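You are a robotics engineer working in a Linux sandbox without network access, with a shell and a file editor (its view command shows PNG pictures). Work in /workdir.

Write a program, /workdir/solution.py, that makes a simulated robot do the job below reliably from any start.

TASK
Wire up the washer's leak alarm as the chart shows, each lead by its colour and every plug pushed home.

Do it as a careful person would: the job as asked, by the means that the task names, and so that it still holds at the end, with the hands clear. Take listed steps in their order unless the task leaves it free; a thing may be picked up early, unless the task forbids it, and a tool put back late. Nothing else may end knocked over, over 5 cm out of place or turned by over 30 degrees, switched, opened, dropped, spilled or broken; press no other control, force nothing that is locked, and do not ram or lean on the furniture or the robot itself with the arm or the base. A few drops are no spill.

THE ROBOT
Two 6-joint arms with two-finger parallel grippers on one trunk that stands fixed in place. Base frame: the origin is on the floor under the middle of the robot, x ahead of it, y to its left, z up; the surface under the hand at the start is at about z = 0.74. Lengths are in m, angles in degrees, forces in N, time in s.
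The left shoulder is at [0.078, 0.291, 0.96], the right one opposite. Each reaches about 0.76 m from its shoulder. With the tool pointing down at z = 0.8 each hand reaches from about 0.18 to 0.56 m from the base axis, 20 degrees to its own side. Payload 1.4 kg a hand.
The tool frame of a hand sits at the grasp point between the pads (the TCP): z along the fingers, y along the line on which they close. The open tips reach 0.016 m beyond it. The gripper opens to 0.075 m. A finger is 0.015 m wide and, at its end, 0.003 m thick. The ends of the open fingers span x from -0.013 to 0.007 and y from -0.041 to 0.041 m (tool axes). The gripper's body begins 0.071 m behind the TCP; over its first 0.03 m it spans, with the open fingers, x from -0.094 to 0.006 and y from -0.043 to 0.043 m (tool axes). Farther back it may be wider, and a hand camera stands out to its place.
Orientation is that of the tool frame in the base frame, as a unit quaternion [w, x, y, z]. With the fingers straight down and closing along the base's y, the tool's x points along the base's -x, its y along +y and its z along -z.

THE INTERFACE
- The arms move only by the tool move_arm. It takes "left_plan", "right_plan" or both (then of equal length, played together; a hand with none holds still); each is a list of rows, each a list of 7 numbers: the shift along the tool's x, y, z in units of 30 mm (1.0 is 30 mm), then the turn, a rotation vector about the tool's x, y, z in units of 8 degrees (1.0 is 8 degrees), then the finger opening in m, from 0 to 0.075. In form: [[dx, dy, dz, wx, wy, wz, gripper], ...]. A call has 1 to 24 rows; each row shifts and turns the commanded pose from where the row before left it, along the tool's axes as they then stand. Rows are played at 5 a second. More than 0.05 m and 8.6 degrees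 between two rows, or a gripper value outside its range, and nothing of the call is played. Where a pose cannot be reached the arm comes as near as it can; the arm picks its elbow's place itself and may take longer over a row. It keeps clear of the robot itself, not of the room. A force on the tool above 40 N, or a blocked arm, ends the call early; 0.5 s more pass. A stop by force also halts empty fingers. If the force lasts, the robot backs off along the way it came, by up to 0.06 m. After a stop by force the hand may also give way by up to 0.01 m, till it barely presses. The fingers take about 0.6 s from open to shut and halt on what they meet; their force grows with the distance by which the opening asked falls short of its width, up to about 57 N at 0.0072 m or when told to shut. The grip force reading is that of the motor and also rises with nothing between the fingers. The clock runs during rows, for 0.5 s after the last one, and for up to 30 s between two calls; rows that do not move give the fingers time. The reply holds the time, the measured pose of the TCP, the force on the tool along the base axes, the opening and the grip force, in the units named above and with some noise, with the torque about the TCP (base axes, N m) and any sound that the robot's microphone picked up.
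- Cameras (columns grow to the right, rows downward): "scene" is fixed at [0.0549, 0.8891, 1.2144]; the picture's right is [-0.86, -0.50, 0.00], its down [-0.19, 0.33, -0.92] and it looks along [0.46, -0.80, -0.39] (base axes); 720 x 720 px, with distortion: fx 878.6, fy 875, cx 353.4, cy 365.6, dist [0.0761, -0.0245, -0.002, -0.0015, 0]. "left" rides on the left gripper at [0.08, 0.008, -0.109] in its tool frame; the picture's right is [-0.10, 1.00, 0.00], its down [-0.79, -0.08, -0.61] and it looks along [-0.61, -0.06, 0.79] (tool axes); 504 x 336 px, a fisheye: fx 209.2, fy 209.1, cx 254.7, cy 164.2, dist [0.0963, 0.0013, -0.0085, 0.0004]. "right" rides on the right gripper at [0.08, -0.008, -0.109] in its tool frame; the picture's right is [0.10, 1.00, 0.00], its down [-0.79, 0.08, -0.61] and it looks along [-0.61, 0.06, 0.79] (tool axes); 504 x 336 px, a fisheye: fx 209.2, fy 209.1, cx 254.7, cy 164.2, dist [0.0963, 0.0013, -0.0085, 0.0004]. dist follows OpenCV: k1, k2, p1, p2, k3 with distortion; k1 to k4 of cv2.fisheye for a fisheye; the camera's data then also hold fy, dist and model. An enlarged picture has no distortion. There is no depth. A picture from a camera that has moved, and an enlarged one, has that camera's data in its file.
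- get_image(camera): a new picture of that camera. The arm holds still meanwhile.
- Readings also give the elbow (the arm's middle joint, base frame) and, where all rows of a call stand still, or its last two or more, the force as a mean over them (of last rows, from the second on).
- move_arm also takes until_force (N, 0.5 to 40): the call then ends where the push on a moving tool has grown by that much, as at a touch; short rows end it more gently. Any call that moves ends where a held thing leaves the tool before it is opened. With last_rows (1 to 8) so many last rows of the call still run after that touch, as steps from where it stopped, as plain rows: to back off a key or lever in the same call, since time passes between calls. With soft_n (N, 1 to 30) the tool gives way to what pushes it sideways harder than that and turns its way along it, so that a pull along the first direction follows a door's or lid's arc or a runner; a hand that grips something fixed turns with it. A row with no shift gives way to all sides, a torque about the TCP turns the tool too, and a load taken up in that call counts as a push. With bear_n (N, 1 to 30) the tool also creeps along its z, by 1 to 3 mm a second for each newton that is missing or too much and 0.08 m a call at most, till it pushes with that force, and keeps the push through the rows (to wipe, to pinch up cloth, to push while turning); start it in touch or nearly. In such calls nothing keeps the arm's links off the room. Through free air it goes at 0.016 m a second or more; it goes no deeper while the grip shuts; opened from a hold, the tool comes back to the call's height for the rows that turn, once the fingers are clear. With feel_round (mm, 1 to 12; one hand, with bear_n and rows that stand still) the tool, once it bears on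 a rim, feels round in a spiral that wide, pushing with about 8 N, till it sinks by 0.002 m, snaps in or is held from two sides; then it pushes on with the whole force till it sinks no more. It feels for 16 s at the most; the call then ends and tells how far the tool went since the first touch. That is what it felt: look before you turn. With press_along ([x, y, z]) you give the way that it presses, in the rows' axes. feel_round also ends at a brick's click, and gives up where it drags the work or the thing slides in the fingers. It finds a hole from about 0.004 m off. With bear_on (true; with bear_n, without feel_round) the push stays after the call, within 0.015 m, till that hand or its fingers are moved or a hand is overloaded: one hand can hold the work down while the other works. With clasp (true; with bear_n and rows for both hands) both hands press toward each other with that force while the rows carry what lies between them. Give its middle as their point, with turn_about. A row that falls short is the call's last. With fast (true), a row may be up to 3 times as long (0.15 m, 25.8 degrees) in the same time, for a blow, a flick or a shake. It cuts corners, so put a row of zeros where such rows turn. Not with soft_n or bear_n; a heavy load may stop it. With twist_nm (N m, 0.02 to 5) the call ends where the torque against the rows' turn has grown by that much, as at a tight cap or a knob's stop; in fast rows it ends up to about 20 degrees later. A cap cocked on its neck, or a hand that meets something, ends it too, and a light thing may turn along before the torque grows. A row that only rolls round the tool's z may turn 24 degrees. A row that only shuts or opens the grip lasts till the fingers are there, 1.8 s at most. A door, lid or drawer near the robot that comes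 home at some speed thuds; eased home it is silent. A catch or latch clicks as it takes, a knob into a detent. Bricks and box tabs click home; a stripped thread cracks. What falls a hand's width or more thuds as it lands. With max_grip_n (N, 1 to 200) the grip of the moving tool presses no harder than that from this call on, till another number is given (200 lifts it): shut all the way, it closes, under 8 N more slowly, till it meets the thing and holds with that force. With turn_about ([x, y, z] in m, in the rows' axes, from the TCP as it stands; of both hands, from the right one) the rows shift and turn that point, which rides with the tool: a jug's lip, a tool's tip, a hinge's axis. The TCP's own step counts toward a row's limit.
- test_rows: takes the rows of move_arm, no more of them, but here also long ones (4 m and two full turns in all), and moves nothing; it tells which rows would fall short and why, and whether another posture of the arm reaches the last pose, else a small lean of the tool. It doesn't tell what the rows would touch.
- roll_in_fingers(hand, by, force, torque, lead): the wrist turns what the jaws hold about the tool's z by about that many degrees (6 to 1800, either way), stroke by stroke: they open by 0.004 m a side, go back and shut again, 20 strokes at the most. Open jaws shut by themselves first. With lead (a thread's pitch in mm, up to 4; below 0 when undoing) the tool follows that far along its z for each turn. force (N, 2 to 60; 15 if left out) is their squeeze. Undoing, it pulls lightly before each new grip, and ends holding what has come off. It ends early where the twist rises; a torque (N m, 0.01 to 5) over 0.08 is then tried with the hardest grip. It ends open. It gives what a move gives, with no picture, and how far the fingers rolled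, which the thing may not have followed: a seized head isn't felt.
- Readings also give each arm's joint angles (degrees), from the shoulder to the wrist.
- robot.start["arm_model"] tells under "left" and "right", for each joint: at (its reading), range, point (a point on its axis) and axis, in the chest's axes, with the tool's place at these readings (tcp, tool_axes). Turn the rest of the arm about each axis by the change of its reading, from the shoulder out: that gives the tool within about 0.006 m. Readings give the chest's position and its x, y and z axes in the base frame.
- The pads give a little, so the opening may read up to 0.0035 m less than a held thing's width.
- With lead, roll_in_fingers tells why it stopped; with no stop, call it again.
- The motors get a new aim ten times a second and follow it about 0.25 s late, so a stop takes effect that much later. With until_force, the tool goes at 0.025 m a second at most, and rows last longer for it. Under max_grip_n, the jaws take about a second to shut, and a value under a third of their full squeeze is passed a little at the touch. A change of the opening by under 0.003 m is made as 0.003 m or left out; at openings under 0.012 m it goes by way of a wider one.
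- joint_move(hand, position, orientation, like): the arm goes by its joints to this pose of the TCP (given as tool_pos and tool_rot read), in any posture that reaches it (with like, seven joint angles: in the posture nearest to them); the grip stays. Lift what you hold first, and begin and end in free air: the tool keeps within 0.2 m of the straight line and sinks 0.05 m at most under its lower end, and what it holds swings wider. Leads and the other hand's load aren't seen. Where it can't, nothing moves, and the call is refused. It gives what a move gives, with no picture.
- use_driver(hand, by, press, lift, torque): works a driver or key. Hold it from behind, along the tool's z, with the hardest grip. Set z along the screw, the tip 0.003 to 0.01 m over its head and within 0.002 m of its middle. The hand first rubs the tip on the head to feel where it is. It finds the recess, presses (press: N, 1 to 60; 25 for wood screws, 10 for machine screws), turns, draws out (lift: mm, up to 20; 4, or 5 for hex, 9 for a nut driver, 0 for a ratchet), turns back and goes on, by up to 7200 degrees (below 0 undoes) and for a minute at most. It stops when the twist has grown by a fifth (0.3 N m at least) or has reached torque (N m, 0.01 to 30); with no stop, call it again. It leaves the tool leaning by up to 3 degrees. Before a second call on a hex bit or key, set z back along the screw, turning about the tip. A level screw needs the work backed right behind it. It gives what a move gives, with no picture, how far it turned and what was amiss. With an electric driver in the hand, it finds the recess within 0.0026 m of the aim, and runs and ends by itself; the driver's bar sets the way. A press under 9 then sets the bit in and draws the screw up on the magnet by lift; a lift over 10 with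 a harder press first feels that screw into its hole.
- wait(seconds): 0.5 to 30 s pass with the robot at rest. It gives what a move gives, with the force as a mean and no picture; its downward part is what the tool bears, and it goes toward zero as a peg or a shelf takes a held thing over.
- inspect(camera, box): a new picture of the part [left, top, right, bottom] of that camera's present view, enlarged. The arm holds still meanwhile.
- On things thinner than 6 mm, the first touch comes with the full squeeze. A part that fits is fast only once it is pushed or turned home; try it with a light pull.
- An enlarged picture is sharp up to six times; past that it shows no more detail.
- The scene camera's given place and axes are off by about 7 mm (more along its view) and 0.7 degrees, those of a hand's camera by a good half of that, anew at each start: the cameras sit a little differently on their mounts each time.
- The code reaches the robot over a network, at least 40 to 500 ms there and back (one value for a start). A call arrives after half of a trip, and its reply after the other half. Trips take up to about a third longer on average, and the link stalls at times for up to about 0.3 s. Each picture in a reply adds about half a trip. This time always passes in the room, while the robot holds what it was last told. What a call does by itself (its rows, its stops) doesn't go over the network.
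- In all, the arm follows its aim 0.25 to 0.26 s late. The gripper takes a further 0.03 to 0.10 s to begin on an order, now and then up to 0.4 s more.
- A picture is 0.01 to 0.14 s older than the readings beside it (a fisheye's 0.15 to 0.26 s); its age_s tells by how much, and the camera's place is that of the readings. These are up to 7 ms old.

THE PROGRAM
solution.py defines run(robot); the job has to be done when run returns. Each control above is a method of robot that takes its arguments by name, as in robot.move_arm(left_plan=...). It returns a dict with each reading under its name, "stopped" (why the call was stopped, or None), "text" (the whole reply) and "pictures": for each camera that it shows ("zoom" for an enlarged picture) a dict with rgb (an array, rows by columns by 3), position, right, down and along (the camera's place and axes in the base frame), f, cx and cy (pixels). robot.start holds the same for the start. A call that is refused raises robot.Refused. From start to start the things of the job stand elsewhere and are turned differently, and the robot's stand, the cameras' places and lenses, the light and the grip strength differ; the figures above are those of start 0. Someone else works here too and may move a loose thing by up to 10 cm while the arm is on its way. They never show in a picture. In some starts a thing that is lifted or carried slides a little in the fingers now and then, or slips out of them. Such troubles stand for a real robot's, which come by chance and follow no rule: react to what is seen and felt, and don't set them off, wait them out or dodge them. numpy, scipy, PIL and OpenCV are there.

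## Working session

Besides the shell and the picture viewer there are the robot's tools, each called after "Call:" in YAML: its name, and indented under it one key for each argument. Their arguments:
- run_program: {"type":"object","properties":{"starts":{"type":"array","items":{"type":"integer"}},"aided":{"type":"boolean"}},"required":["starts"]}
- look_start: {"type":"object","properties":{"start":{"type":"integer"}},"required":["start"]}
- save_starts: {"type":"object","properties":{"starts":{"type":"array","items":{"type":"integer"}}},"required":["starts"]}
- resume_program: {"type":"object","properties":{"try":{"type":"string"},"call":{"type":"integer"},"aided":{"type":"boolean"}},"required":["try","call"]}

Start 0 reads:
clock: 0.0
left_tool_pos: [0.2859, 0.1637, 0.9934]
left_tool_rot: [-0.011, 0.004, 1.0, 0.001]
left_wrist_force: [-0.3, 0.0, 0.1]
left_moment: [-0.03, 0.04, 0.0]
left_gripper_width: 0.075
left_gripper_force: 0.0
left_joint angles: [26.6, 7.7, 0.0, 93.5, 80.0, 89.5, 26.2]
left_elbow: [0.11, 0.275, 1.222]
right_tool_pos: [0.2709, -0.4481, 0.991]
right_tool_rot: [-0.005, 0.003, 1.0, -0.008]
right_wrist_force: [1.3, 0.0, 0.5]
right_moment: [0.03, 0.0, 0.0]
right_gripper_width: 0.075
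right_gripper_force: 0.1
right_joint angles: [-29.7, 5.0, 0.0, 97.0, 78.0, 91.0, -29.3]
right_elbow: [0.0969, -0.3209, 1.223]
chest position: [0.0001, -0.0, 0.9599]
chest axes: [[1.0, 0.0, 0.0], [0.0, 1.0, 0.0], [0.0, 0.0, 1.0]]
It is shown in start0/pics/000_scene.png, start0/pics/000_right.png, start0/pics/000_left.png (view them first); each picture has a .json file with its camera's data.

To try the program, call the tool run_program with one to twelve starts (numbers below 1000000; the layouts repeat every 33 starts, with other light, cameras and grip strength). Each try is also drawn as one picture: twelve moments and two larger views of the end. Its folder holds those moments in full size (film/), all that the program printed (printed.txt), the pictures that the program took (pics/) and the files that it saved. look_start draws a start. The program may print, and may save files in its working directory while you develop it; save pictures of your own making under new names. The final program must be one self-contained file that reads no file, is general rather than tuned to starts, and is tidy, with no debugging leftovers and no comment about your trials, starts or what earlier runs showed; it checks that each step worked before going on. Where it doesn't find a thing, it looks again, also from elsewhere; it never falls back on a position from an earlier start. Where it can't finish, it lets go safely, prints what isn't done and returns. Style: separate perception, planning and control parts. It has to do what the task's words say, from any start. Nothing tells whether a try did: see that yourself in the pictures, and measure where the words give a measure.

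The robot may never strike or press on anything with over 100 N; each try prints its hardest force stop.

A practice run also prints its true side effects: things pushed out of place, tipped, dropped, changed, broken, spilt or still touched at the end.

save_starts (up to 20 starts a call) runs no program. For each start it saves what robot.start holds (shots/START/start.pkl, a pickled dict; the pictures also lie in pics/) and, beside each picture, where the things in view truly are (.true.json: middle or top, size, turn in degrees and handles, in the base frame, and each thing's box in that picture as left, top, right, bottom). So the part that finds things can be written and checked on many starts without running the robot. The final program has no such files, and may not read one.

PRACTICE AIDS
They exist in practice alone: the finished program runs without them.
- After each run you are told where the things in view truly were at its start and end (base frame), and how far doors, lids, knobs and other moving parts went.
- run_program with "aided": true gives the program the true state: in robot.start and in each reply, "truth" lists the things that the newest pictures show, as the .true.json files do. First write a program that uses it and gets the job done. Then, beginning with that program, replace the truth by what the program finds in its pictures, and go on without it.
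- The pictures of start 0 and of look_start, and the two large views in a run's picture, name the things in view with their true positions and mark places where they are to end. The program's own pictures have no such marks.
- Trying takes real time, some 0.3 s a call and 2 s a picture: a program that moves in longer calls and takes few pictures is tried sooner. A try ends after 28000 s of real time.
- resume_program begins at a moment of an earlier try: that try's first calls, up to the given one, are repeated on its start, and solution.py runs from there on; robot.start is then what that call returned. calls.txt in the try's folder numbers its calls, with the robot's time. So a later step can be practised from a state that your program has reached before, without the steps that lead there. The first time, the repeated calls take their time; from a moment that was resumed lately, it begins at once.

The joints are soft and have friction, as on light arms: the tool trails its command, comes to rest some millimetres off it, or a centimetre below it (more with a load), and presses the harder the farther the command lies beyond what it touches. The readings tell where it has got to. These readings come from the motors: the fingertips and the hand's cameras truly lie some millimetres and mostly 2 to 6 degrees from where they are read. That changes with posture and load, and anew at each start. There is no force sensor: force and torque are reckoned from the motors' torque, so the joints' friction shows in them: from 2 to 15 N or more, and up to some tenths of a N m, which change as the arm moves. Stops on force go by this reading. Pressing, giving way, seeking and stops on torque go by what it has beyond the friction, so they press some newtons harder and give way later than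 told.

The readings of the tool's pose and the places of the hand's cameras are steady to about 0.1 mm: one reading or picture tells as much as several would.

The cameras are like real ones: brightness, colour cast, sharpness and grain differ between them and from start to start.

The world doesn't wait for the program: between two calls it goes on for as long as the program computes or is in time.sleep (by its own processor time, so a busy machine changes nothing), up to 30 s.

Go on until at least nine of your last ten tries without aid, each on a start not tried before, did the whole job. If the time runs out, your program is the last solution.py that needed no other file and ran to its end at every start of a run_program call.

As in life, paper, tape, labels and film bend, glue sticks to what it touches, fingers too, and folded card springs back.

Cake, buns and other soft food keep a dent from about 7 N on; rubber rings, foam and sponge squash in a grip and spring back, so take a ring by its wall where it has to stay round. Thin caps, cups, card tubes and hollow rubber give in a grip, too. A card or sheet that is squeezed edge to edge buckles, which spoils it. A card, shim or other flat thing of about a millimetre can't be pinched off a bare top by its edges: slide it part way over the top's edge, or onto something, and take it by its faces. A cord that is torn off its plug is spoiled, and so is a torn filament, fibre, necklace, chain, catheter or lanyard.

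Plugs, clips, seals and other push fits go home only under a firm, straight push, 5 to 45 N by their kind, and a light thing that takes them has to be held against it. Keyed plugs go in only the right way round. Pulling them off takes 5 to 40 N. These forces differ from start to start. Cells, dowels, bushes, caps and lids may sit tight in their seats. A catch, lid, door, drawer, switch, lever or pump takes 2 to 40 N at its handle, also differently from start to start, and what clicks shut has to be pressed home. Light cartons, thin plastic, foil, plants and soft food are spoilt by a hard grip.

```bash
cd /workdir; ls -laR . | head -50; cat start0/pics/*.json; nproc; free -g; python3 -V
```

```text
.:
total 16
drwxr-xr-x  4 agent agent 4096 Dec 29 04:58 .
drwxr-xr-x 22 root  root  4096 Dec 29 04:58 ..
drwxr-xr-x  2 agent agent 4096 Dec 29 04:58 pics
drwxr-xr-x  3 agent agent 4096 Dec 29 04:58 start0

./pics:
total 8
drwxr-xr-x 2 agent agent 4096 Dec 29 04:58 .
drwxr-xr-x 4 agent agent 4096 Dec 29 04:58 ..

./start0:
total 12
drwxr-xr-x 3 agent agent 4096 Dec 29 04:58 .
drwxr-xr-x 4 agent agent 4096 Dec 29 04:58 ..
drwxr-xr-x 2 agent agent 4096 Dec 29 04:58 pics

./start0/pics:
total 1244
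drwxr-xr-x 2 agent agent   4096 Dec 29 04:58 .
drwxr-xr-x 3 agent agent   4096 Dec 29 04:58 ..
-rw-r--r-- 1 agent agent    275 Jan  1  1970 000_left.json
-rw-r--r-- 1 agent agent 263129 Jan  1  1970 000_left.png
-rw-r--r-- 1 agent agent    274 Jan  1  1970 000_right.json
-rw-r--r-- 1 agent agent 240381 Jan  1  1970 000_right.png
-rw-r--r-- 1 agent agent    277 Jan  1  1970 000_scene.json
-rw-r--r-- 1 agent agent 745350 Jan  1  1970 000_scene.png
{"position": [0.2073, 0.1714, 1.1039], "right": [0.1044, 0.9946, 0.0012], "down": [0.7987, -0.0845, 0.5958], "along": [0.5926, -0.0612, -0.8031], "f": 209.2, "cx": 254.7, "cy": 164.2, "fy": 209.1, "dist": [0.0963, 0.0013, -0.0085, 0.0004], "model": "fisheye", "age_s": 0.189}{"position": [0.1916, -0.454, 1.1018], "right": [-0.0904, 0.9958, -0.013], "down": [0.7925, 0.0799, 0.6046], "along": [0.6032, 0.0443, -0.7964], "f": 209.2, "cx": 254.7, "cy": 164.2, "fy": 209.1, "dist": [0.0963, 0.0013, -0.0085, 0.0004], "model": "fisheye", "age_s": 0.219}{"position": [0.0549, 0.8891, 1.2144], "right": [-0.865, -0.5017, 0.0], "down": [-0.1938, 0.3341, -0.9224], "along": [0.4628, -0.7979, -0.3862], "f": 878.6, "cx": 353.4, "cy": 365.6, "fy": 875.0, "dist": [0.0761, -0.0245, -0.002, -0.0015, 0], "model": "radial", "age_s": 0.101}2
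               total        used        free      shared  buff/cache   available
Mem:               3           0           3           0           0           3
Swap:              0           0           0
Python 3.13.15
```

View /workdir/start0/pics/000_scene.png

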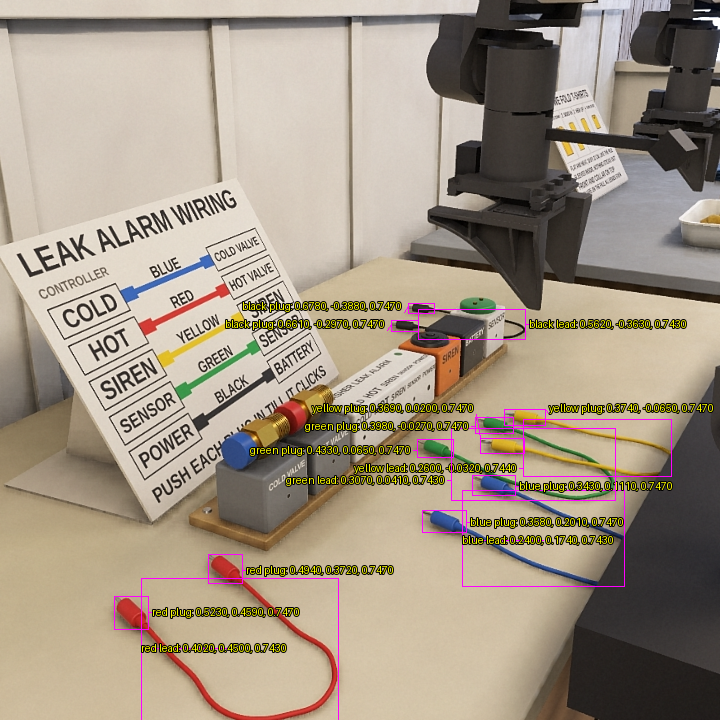

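View /workdir/start0/pics/000_right.png

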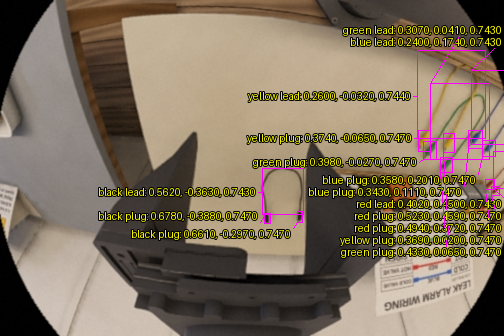

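View /workdir/start0/pics/000_left.png

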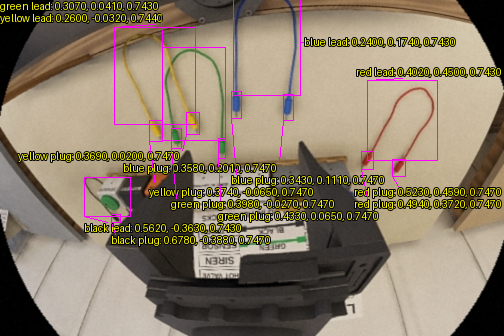

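Call:
save_starts:
  starts: [0,1,2,3,4,5,6,7,8,9,10,11,12,13,14,15,16,17,18,19]

```text
shots/0: start.pkl, pics/000_scene.true.json, pics/000_right.true.json, pics/000_left.true.json
shots/1: start.pkl, pics/000_scene.true.json, pics/000_right.true.json, pics/000_left.true.json
shots/2: start.pkl, pics/000_scene.true.json, pics/000_right.true.json, pics/000_left.true.json
shots/3: start.pkl, pics/000_scene.true.json, pics/000_right.true.json, pics/000_left.true.json
shots/4: start.pkl, pics/000_scene.true.json, pics/000_right.true.json, pics/000_left.true.json
shots/5: start.pkl, pics/000_scene.true.json, pics/000_right.true.json, pics/000_left.true.json
shots/6: start.pkl, pics/000_scene.true.json, pics/000_right.true.json, pics/000_left.true.json
shots/7: start.pkl, pics/000_scene.true.json, pics/000_right.true.json, pics/000_left.true.json
shots/8: start.pkl, pics/000_scene.true.json, pics/000_right.true.json, pics/000_left.true.json
shots/9: start.pkl, pics/000_scene.true.json, pics/000_right.true.json, pics/000_left.true.json
shots/10: start.pkl, pics/000_scene.true.json, pics/000_right.true.json, pics/000_left.true.json
shots/11: start.pkl, pics/000_scene.true.json, pics/000_right.true.json, pics/000_left.true.json
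shots/12: start.pkl, pics/000_scene.true.json, pics/000_right.true.json, pics/000_left.true.json
shots/13: start.pkl, pics/000_scene.true.json, pics/000_right.true.json, pics/000_left.true.json
shots/14: start.pkl, pics/000_scene.true.json, pics/000_right.true.json, pics/000_left.true.json
shots/15: start.pkl, pics/000_scene.true.json, pics/000_right.true.json, pics/000_left.true.json
shots/16: start.pkl, pics/000_scene.true.json, pics/000_right.true.json, pics/000_left.true.json
shots/17: start.pkl, pics/000_scene.true.json, pics/000_right.true.json, pics/000_left.true.json
shots/18: start.pkl, pics/000_scene.true.json, pics/000_right.true.json, pics/000_left.true.json
shots/19: start.pkl, pics/000_scene.true.json, pics/000_right.true.json, pics/000_left.true.json
```

Call:
look_start:
  start: 1

```text
clock: 0.0
left_tool_pos: [0.2973, 0.1491, 0.9935]
left_tool_rot: [0.001, 0.003, 1.0, -0.008]
left_wrist_force: [0.8, 0.1, -0.2]
left_moment: [0.01, 0.01, 0.0]
left_gripper_width: 0.0749
left_gripper_force: 0.0
left_joint angles: [27.9, 9.9, 0.0, 90.7, 78.9, 89.2, 27.5]
left_elbow: [0.1182, 0.269, 1.22]
right_tool_pos: [0.3028, -0.1399, 0.9938]
right_tool_rot: [0.002, 0.0, 1.0, 0.007]
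right_wrist_force: [0.0, -0.9, 0.9]
right_moment: [-0.01, 0.01, 0.0]
right_gripper_width: 0.0749
right_gripper_force: 0.0
right_joint angles: [28.9, 11.9, 0.0, 88.3, 79.3, 89.3, 28.8]
right_elbow: [0.1251, -0.2641, 1.218]
chest position: [-0.0001, -0.0, 0.96]
chest axes: [[1.0, 0.0, 0.0], [0.0, 1.0, 0.0], [0.0, 0.0, 1.0]]
pictures: runs/002_start1/pics/000_scene.png, runs/002_start1/pics/000_right.png, runs/002_start1/pics/000_left.png
```

Call:
save_starts:
  starts: [20,21,22,23,24,25,26,27,28,29,30,31,32]

```text
shots/20: start.pkl, pics/000_scene.true.json, pics/000_right.true.json, pics/000_left.true.json
shots/21: start.pkl, pics/000_scene.true.json, pics/000_right.true.json, pics/000_left.true.json
shots/22: start.pkl, pics/000_scene.true.json, pics/000_right.true.json, pics/000_left.true.json
shots/23: start.pkl, pics/000_scene.true.json, pics/000_right.true.json, pics/000_left.true.json
shots/24: start.pkl, pics/000_scene.true.json, pics/000_right.true.json, pics/000_left.true.json
shots/25: start.pkl, pics/000_scene.true.json, pics/000_right.true.json, pics/000_left.true.json
shots/26: start.pkl, pics/000_scene.true.json, pics/000_right.true.json, pics/000_left.true.json
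shots/27: start.pkl, pics/000_scene.true.json, pics/000_right.true.json, pics/000_left.true.json
shots/28: start.pkl, pics/000_scene.true.json, pics/000_right.true.json, pics/000_left.true.json
shots/29: start.pkl, pics/000_scene.true.json, pics/000_right.true.json, pics/000_left.true.json
shots/30: start.pkl, pics/000_scene.true.json, pics/000_right.true.json, pics/000_left.true.json
shots/31: start.pkl, pics/000_scene.true.json, pics/000_right.true.json, pics/000_left.true.json
shots/32: start.pkl, pics/000_scene.true.json, pics/000_right.true.json, pics/000_left.true.json
```

```bash
cd /workdir; ls -R shots/0; cat shots/0/pics/000_scene.true.json; echo; python3 -c "
import pickle
d=pickle.load(open('shots/0/start.pkl','rb'))
for k,v in d.items():
    if k!='pictures': print(k,':',v)
    else:
        for c,p in v.items(): print(c,{a:(b if a!='rgb' else b.shape) for a,b in p.items()})
"; pip list 2>/dev/null; which gcc g++ cc clang
```

```text
shots/0:
pics
start.pkl

shots/0/pics:
000_left.json
000_left.png
000_left.true.json
000_right.json
000_right.png
000_right.true.json
000_scene.json
000_scene.png
000_scene.true.json
{"time_s": 0.0, "things": [{"name": "blue lead", "centre": [0.24, 0.174, 0.743], "corners": [[0.185, 0.213, 0.742], [0.173, 0.154, 0.741], [0.32, 0.115, 0.747], [0.335, 0.205, 0.747]], "top_z": 0.747, "box": [462, 490, 624, 586]}, {"name": "blue plug", "centre": [0.358, 0.201, 0.747], "size": [0.014, 0.014, 0.05], "yaw": -99.0, "tilt": 90, "foot_top_z": [0.74, 0.754], "box": [422, 510, 466, 532]}, {"name": "blue plug", "centre": [0.343, 0.111, 0.747], "size": [0.014, 0.014, 0.05], "yaw": -99.0, "tilt": 90, "foot_top_z": [0.74, 0.754], "box": [472, 475, 515, 495]}, {"name": "red lead", "centre": [0.402, 0.45, 0.743], "corners": [[0.363, 0.5, 0.742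], [0.337, 0.436, 0.742], [0.472, 0.379, 0.747], [0.501, 0.467, 0.747]], "top_z": 0.747, "box": [141, 578, 338, 723]}, {"name": "red plug", "centre": [0.523, 0.459, 0.747], "size": [0.014, 0.014, 0.05], "yaw": -108.0, "tilt": 90, "foot_top_z": [0.74, 0.754], "box": [114, 596, 148, 629]}, {"name": "red plug", "centre": [0.494, 0.372, 0.747], "size": [0.014, 0.014, 0.05], "yaw": -108.0, "tilt": 90, "foot_top_z": [0.74, 0.754], "box": [208, 554, 242, 583]}, {"name": "yellow lead", "centre": [0.26, -0.032, 0.744], "corners": [[0.346, 0.017, 0.747], [0.201, -0.003, 0.745], [0.2, -0.065, 0.742], [0.351, -0.068, 0.747]], "top_z": 0.747, "box": [523, 419, 671, 476]}, {"name": "yellow plug", "centre": [0.369, 0.02, 0.747], "size": [0.014, 0.014, 0.05], "yaw": -83.0, "tilt": 90, "foot_top_z": [0.739, 0.755], "box": [480, 438, 524, 453]}, {"name": "yellow plug", "centre": [0.374, -0.065, 0.747], "size": [0.014, 0.014, 0.05], "yaw": -85.0, "tilt": 90, "foot_top_z": [0.74, 0.754], "box": [504, 409, 545, 425]}, {"name": "green lead", "centre": [0.307, 0.041, 0.743], "corners": [[0.261, 0.085, 0.742], [0.242, 0.025, 0.742], [0.375, -0.025, 0.747], [0.411, 0.07, 0.747]], "top_z": 0.747, "box": [451, 428, 615, 500]}, {"name": "green plug", "centre": [0.433, 0.065, 0.747], "size": [0.014, 0.014, 0.05], "yaw": -103.0, "tilt": 90, "foot_top_z": [0.74, 0.754], "box": [417, 439, 453, 457]}, {"name": "green plug", "centre": [0.398, -0.027, 0.747], "size": [0.014, 0.014, 0.05], "yaw": -96.0, "tilt": 90, "foot_top_z": [0.74, 0.754], "box": [475, 417, 513, 433]}, {"name": "black lead", "centre": [0.562, -0.363, 0.743], "corners": [[0.64, -0.301, 0.747], [0.497, -0.345, 0.742], [0.508, -0.402, 0.742], [0.658, -0.392, 0.747]], "top_z": 0.747, "box": [418, 309, 525, 339]}, {"name": "black plug", "centre":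 [0.661, -0.297, 0.747], "size": [0.014, 0.014, 0.046], "yaw": -79.0, "tilt": 90, "foot_top_z": [0.74, 0.754], "box": [391, 320, 418, 331]}, {"name": "black plug", "centre": [0.678, -0.388, 0.747], "size": [0.014, 0.014, 0.046], "yaw": -79.0, "tilt": 90, "foot_top_z": [0.74, 0.754], "box": [408, 303, 434, 313]}]}
stopped : None
text : clock: 0.0
left_tool_pos: [0.2859, 0.1637, 0.9934]
left_tool_rot: [-0.011, 0.004, 1.0, 0.001]
left_wrist_force: [-0.3, 0.0, 0.1]
left_moment: [-0.03, 0.04, 0.0]
left_gripper_width: 0.075
left_gripper_force: 0.0
left_joint angles: [26.6, 7.7, 0.0, 93.5, 80.0, 89.5, 26.2]
left_elbow: [0.11, 0.275, 1.222]
right_tool_pos: [0.2709, -0.4481, 0.991]
right_tool_rot: [-0.005, 0.003, 1.0, -0.008]
right_wrist_force: [1.3, 0.0, 0.5]
right_moment: [0.03, 0.0, 0.0]
right_gripper_width: 0.075
right_gripper_force: 0.1
right_joint angles: [-29.7, 5.0, 0.0, 97.0, 78.0, 91.0, -29.3]
right_elbow: [0.0969, -0.3209, 1.223]
chest position: [0.0001, -0.0, 0.9599]
chest axes: [[1.0, 0.0, 0.0], [0.0, 1.0, 0.0], [0.0, 0.0, 1.0]]
clock : 0.0
left_tool_pos : [0.2859, 0.1637, 0.9934]
left_tool_rot : [-0.011, 0.004, 1.0, 0.001]
left_wrist_force : [-0.3, 0.0, 0.1]
left_moment : [-0.03, 0.04, 0.0]
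left_gripper_width : 0.075
left_gripper_force : 0.0
left_joint angles : [26.6, 7.7, 0.0, 93.5, 80.0, 89.5, 26.2]
left_elbow : [0.11, 0.275, 1.222]
right_tool_pos : [0.2709, -0.4481, 0.991]
right_tool_rot : [-0.005, 0.003, 1.0, -0.008]
right_wrist_force : [1.3, 0.0, 0.5]
right_moment : [0.03, 0.0, 0.0]
right_gripper_width : 0.075
right_gripper_force : 0.1
right_joint angles : [-29.7, 5.0, 0.0, 97.0, 78.0, 91.0, -29.3]
right_elbow : [0.0969, -0.3209, 1.223]
chest position : [0.0001, -0.0, 0.9599]
chest axes : [[1.0, 0.0, 0.0], [0.0, 1.0, 0.0], [0.0, 0.0, 1.0]]
scene {'position': array([0.0549, 0.8891, 1.2144]), 'right': array([-0.865 , -0.5017,  0.    ]), 'down': array([-0.1938,  0.3341, -0.9224]), 'along': array([ 0.4628, -0.7979, -0.3862]), 'f': 878.6, 'cx': 353.4, 'cy': 365.6, 'fy': 875.0, 'dist': array([ 0.0761, -0.0245, -0.002 , -0.0015,  0.    ]), 'model': 'radial', 'age_s': 0.101, 'rgb': (720, 720, 3)}
right {'position': array([ 0.1916, -0.454 ,  1.1018]), 'right': array([-0.0904,  0.9958, -0.013 ]), 'down': array([0.7925, 0.0799, 0.6046]), 'along': array([ 0.6032,  0.0443, -0.7964]), 'f': 209.2, 'cx': 254.7, 'cy': 164.2, 'fy': 209.1, 'dist': array([ 0.0963,  0.0013, -0.0085,  0.0004]), 'model': 'fisheye', 'age_s': 0.219, 'rgb': (336, 504, 3)}
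left {'position': array([0.2073, 0.1714, 1.1039]), 'right': array([0.1044, 0.9946, 0.0012]), 'down': array([ 0.7987, -0.0845,  0.5958]), 'along': array([ 0.5926, -0.0612, -0.8031]), 'f': 209.2, 'cx': 254.7, 'cy': 164.2, 'fy': 209.1, 'dist': array([ 0.0963,  0.0013, -0.0085,  0.0004]), 'model': 'fisheye', 'age_s': 0.189, 'rgb': (336, 504, 3)}
arm_model : {'left': {'at': [26.57, 7.72, 0.0, 93.48, 79.96, 89.53, 26.18], 'range': [[-148.0, 173.0], [-88.0, 118.0], [0.0, 0.0], [2.0, 175.0], [-88.0, 88.0], [2.0, 178.0], [-118.0, 118.0]], 'point': [[0.06, 0.3, -0.0409], [0.0779, 0.291, 0.0], [0.0779, 0.291, 0.0], [0.1096, 0.2752, 0.2616], [0.335, 0.1625, 0.2729], [0.369, 0.1455, 0.1981], [0.3329, 0.1632, 0.1636]], 'axis': [[0.0, 0.0, -1.0], [0.4473, 0.8944, 0.0], [0.0, 0.0, 0.0], [0.4473, 0.8944, 0.0], [0.4473, 0.8944, 0.0], [0.8942, -0.4472, -0.0204], [0.0219, -0.0018, 0.9998]], 'slides': [False, False, False, False, False, False, False], 'tcp': [0.286, 0.1638, 0.0336], 'tool_axes': [[-0.9997, 0.0067, 0.0219], [0.0067, 1.0, 0.0016], [-0.0219, 0.0018, -0.9998]]}, 'right': {'at': [-29.65, 4.98, 0.0, 97.03, 78.05, 91.02, -29.25], 'range': [[-148.0, 173.0], [-88.0, 118.0], [0.0, 0.0], [2.0, 175.0], [-88.0, 88.0], [2.0, 178.0], [-118.0, 118.0]], 'point': [[0.06, -0.3, -0.0409], [0.0774, -0.3099, 0.0], [0.0774, -0.3099, 0.0], [0.0973, -0.3212, 0.263], [0.3164, -0.4459, 0.2707], [0.3507, -0.4655, 0.1967], [0.316, -0.4464, 0.1614]], 'axis': [[0.0, 0.0, 1.0], [0.4947, 0.8691, 0.0], [0.0, 0.0, 0.0], [0.4947, 0.8691, 0.0], [0.4947, 0.8691, 0.0], [-0.8691, 0.4947, 0.001], [-0.0097, -0.015, -0.9998]], 'slides': [False, False, False, False, False, False, False], 'tcp': [0.2707, -0.4481, 0.0309], 'tool_axes': [[-0.9999, 0.007, 0.0096], [0.0069, 0.9999, -0.015], [-0.0097, -0.015, -0.9998]]}}which: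 no gcc in (/usr/local/sbin:/usr/local/bin:/usr/sbin:/usr/bin:/sbin:/bin)
which: no g++ in (/usr/local/sbin:/usr/local/bin:/usr/sbin:/usr/bin:/sbin:/bin)
which: no cc in (/usr/local/sbin:/usr/local/bin:/usr/sbin:/usr/bin:/sbin:/bin)
which: no clang in (/usr/local/sbin:/usr/local/bin:/usr/sbin:/usr/bin:/sbin:/bin)
```

View /workdir/runs/002_start1/pics/000_scene.png

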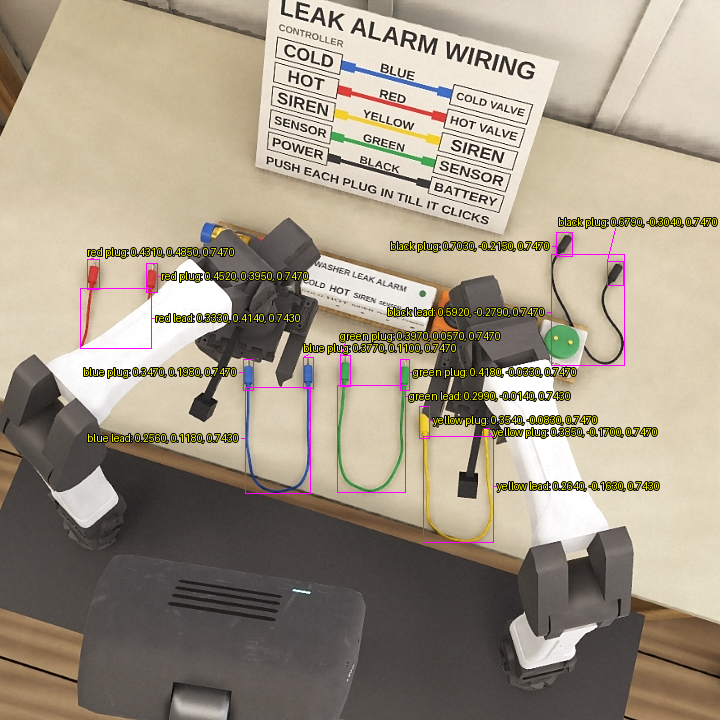

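```bash
cd /workdir; mkdir -p dev view; cat > dev/sheet.py <<'E'
import cv2, numpy as np, sys
def sheet(files,out,cols,w,labels=None):
    ims=[]
    for i,f in enumerate(files):
        im=cv2.imread(f) if isinstance(f,str) else f
        h=int(im.shape[0]*w/im.shape[1]); im=cv2.resize(im,(w,h),interpolation=cv2.INTER_AREA if w<im.shape[1] else cv2.INTER_CUBIC)
        cv2.putText(im,str(labels[i] if labels else i),(4,18),0,0.6,(255,0,255),2)
        ims.append(im)
    H=max(i.shape[0] for i in ims)
    ims=[cv2.copyMakeBorder(i,0,H-i.shape[0],0,0,0) for i in ims]
    while len(ims)%cols: ims.append(np.zeros_like(ims[0]))
    cv2.imwrite(out,np.vstack([np.hstack(ims[i:i+cols]) for i in range(0,len(ims),cols)]))
if __name__=='__main__':
    out,cols,w=sys.argv[1],int(sys.argv[2]),int(sys.argv[3])
    fs=sys.argv[4:]
    sheet(fs,out,cols,w,[f.split('/')[-1][:-4] for f in fs])
E
python3 -c "
import sys; sys.path.insert(0,'dev')
from sheet import sheet
for k in range(3):
    r=list(range(k*12,min(33,k*12+12)))
    sheet([f'shots/{i}/pics/000_scene.png' for i in r],f'view/sc{k}.png',4,480,r)
import pickle
for i in range(33):
    d=pickle.load(open(f'shots/{i}/start.pkl','rb'))
    p=d['pictures']['scene']
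    print(i,p['position'],p['along'],p['f'],p['rgb'].shape,p.get('model'),d['left_tool_pos'],d['right_tool_pos'],d['pictures']['left']['f'],d['pictures']['left']['rgb'].shape,d['pictures']['left'].get('model'), d['chest position'])
import numpy,scipy,cv2,PIL
print(numpy.__version__,scipy.__version__,cv2.__version__,PIL.__version__)
"
```

```text
0 [0.0549 0.8891 1.2144] [ 0.4628 -0.7979 -0.3862] 878.6 (720, 720, 3) radial [0.2859, 0.1637, 0.9934] [0.2709, -0.4481, 0.991] 209.2 (336, 504, 3) fisheye [0.0001, -0.0, 0.9599]
1 [ 0.0163 -0.0819  2.1696] [ 0.2692  0.081  -0.9597] 962.0 (720, 720, 3) radial [0.2973, 0.1491, 0.9935] [0.3028, -0.1399, 0.9938] 209.2 (336, 504, 3) fisheye [-0.0001, -0.0, 0.96]
2 [0.2313 0.2332 1.8912] [ 0.2235 -0.107  -0.9688] 710.2 (720, 720, 3) radial [0.2327, 0.496, 1.0163] [0.2639, -0.0823, 0.9937] 209.2 (336, 504, 3) fisheye [-0.0001, 0.0001, 0.9602]
3 [ 0.2487 -0.0882  1.8972] [ 0.1702  0.105  -0.9798] 599.2 (720, 720, 3) radial [0.3039, 0.1258, 0.994] [0.2742, -0.4517, 0.9911] 209.2 (336, 504, 3) fisheye [0.0002, -0.0002, 0.96]
4 [0.1458 0.1353 1.9092] [ 0.2439 -0.023  -0.9695] 719.7 (720, 720, 3) radial [0.309, 0.2481, 0.9929] [0.2698, -0.0348, 0.9944] 209.2 (336, 504, 3) fisheye [-0.0001, -0.0, 0.9602]
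5 [0.1416 0.9479 1.2523] [ 0.4145 -0.824  -0.3862] 873.9 (720, 720, 3) radial [0.2907, 0.1618, 1.0155] [0.2668, -0.0544, 1.0208] 209.2 (336, 504, 3) fisheye [-0.0001, 0.0, 0.9601]
6 [-0.0122  0.1472  2.2354] [ 0.2819 -0.0452 -0.9584] 962.0 (720, 720, 3) radial [0.3355, 0.211, 0.9936] [0.3113, -0.1174, 0.9941] 209.2 (336, 504, 3) fisheye [0.0, 0.0, 0.9599]
7 [0.141  0.0082 1.8894] [ 0.2425  0.0654 -0.9679] 559.6 (720, 720, 3) radial [0.3208, 0.2337, 0.993] [0.3002, -0.4037, 0.9918] 209.2 (336, 504, 3) fisheye [0.0001, 0.0001, 0.9601]
8 [ 0.0962 -0.3394  2.1972] [ 0.2265  0.3349 -0.9146] 962.0 (720, 720, 3) radial [0.2749, 0.1887, 1.0158] [0.2968, -0.3993, 0.9909] 209.2 (336, 504, 3) fisheye [-0.0001, 0.0001, 0.96]
9 [ 0.2677 -0.1948  1.8342] [ 0.1376  0.3084 -0.9413] 649.2 (720, 720, 3) radial [0.2914, 0.2662, 1.0125] [0.2972, -0.3995, 0.9908] 209.2 (336, 504, 3) fisheye [-0.0001, 0.0001, 0.9599]
10 [-0.0863 -0.0821  2.1641] [ 0.3435  0.0415 -0.9382] 941.9 (720, 720, 3) radial [0.271, 0.4512, 1.0171] [0.3047, -0.1359, 0.9941] 209.2 (336, 504, 3) fisheye [-0.0001, 0.0001, 0.9599]
11 [0.1369 0.7994 1.6076] [ 0.4042 -0.5484 -0.732 ] 941.8 (720, 720, 3) radial [0.3314, 0.2212, 0.9929] [0.2981, -0.4024, 1.0127] 209.2 (336, 504, 3) fisheye [0.0001, -0.0001, 0.9601]
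12 [-0.1159  0.0118  2.2048] [ 0.349   0.0568 -0.9354] 916.3 (720, 720, 3) radial [0.3286, 0.2226, 0.9926] [0.2879, -0.4194, 0.9924] 209.2 (336, 504, 3) fisheye [0.0, 0.0001, 0.96]
13 [ 0.2177 -0.0975  1.9132] [ 0.1619  0.0538 -0.9853] 629.4 (720, 720, 3) radial [0.3023, 0.1352, 1.0167] [0.3093, -0.13, 0.9931] 209.2 (336, 504, 3) fisheye [0.0, -0.0001, 0.96]
14 [0.0441 0.0561 1.9146] [ 0.2674 -0.0295 -0.9631] 587.2 (720, 720, 3) radial [0.2259, 0.4987, 0.9902] [0.2905, -0.4238, 0.9903] 209.2 (336, 504, 3) fisheye [-0.0, 0.0001, 0.9602]
15 [0.1524 0.8945 1.4716] [ 0.2818 -0.7017 -0.6543] 797.1 (720, 720, 3) radial [0.293, 0.1643, 1.0272] [0.2622, -0.0834, 0.9931] 209.2 (336, 504, 3) fisheye [-0.0, -0.0001, 0.9599]
16 [0.2463 0.1924 1.9146] [ 0.1723 -0.1121 -0.9786] 773.8 (720, 720, 3) radial [0.2854, 0.1775, 0.9931] [0.309, -0.1172, 0.9937] 209.2 (336, 504, 3) fisheye [-0.0003, -0.0001, 0.9601]
17 [ 0.1405 -0.1005  1.9039] [ 0.207   0.0939 -0.9738] 791.8 (720, 720, 3) radial [0.3022, 0.1437, 0.9934] [0.3074, -0.1334, 0.9933] 209.2 (336, 504, 3) fisheye [0.0001, -0.0001, 0.9602]
18 [0.0769 0.7052 1.5353] [ 0.315  -0.6515 -0.6901] 677.8 (720, 720, 3) radial [0.2969, 0.1505, 0.9937] [0.3108, -0.1193, 0.9938] 209.2 (336, 504, 3) fisheye [0.0001, -0.0002, 0.9601]
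19 [ 0.243  -0.1528  1.8675] [ 0.2177  0.1806 -0.9592] 820.3 (720, 720, 3) radial [0.3055, 0.1341, 0.9937] [0.307, -0.1279, 0.9938] 209.2 (336, 504, 3) fisheye [0.0001, 0.0001, 0.9601]
20 [-0.0859  0.089   2.221 ] [ 0.3027 -0.0562 -0.9514] 917.5 (720, 720, 3) radial [0.2713, 0.451, 0.9907] [0.3073, -0.1288, 0.9936] 209.2 (336, 504, 3) fisheye [-0.0, 0.0, 0.96]
21 [0.1998 0.1229 1.926 ] [ 0.1999 -0.09   -0.9757] 581.0 (720, 720, 3) radial [0.2325, 0.4958, 0.9907] [0.2865, -0.4268, 0.9895] 209.2 (336, 504, 3) fisheye [0.0001, -0.0002, 0.9599]
22 [0.0336 0.8248 1.4969] [ 0.3132 -0.6799 -0.6631] 746.5 (720, 720, 3) radial [0.3107, 0.1222, 0.9943] [0.3092, -0.1232, 0.9935] 209.2 (336, 504, 3) fisheye [0.0002, 0.0, 0.9602]
23 [-0.0109 -0.0482  2.2046] [ 0.2587  0.0407 -0.9651] 816.5 (720, 720, 3) radial [0.2884, 0.4229, 1.0138] [0.3258, -0.2233, 0.9935] 209.2 (336, 504, 3) fisheye [0.0001, 0.0001, 0.9601]
24 [ 0.0602 -0.1178  1.8775] [ 0.2937  0.1069 -0.9499] 620.7 (720, 720, 3) radial [0.2868, 0.4224, 0.9905] [0.3208, -0.2285, 0.9931] 209.2 (336, 504, 3) fisheye [0.0001, 0.0, 0.9601]
25 [0.2496 0.0173 1.9087] [ 0.1334  0.0591 -0.9893] 621.1 (720, 720, 3) radial [0.2924, 0.2584, 0.9926] [0.2982, -0.4029, 0.991] 209.2 (336, 504, 3) fisheye [-0.0001, -0.0001, 0.96]
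26 [ 0.2305 -0.2636  1.8781] [ 0.1827  0.2856 -0.9408] 710.8 (720, 720, 3) radial [0.2867, 0.1753, 0.993] [0.2705, -0.4483, 0.9895] 209.2 (336, 504, 3) fisheye [-0.0001, 0.0, 0.96]
27 [0.1971 0.2939 1.8548] [ 0.1573 -0.2168 -0.9635] 705.1 (720, 720, 3) radial [0.2512, 0.1047, 1.0248] [0.2726, -0.4505, 1.0112] 209.2 (336, 504, 3) fisheye [0.0001, -0.0001, 0.9599]
28 [-0.0646 -0.0282  2.2054] [ 0.3732  0.0575 -0.926 ] 886.9 (720, 720, 3) radial [0.3066, 0.1328, 0.994] [0.2544, -0.4758, 0.9917] 209.2 (336, 504, 3) fisheye [0.0001, 0.0001, 0.96]
29 [ 0.197  -0.0404  1.8523] [ 0.161   0.0772 -0.9839] 720.0 (720, 720, 3) radial [0.3113, 0.2431, 0.9927] [0.2699, -0.0541, 0.9934] 209.2 (336, 504, 3) fisheye [-0.0001, -0.0, 0.96]
30 [-0.1191  0.0403  2.1976] [ 0.3537 -0.0033 -0.9353] 882.8 (720, 720, 3) radial [0.2974, 0.1561, 0.993] [0.2582, -0.0837, 0.9937] 209.2 (336, 504, 3) fisheye [0.0002, 0.0001, 0.9601]
31 [0.2748 0.3013 1.9105] [ 0.1548 -0.1883 -0.9698] 684.3 (720, 720, 3) radial [0.2953, 0.1559, 0.994] [0.2534, -0.1002, 1.0146] 209.2 (336, 504, 3) fisheye [-0.0003, 0.0, 0.96]
32 [0.0802 0.0118 2.226 ] [ 0.2405  0.0519 -0.9693] 774.7 (720, 720, 3) radial [0.2976, 0.2631, 0.9923] [0.2973, -0.4018, 0.9887] 209.2 (336, 504, 3) fisheye [0.0001, -0.0001, 0.96]
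2.3.5 1.16.1 4.12.0 12.3.0
```

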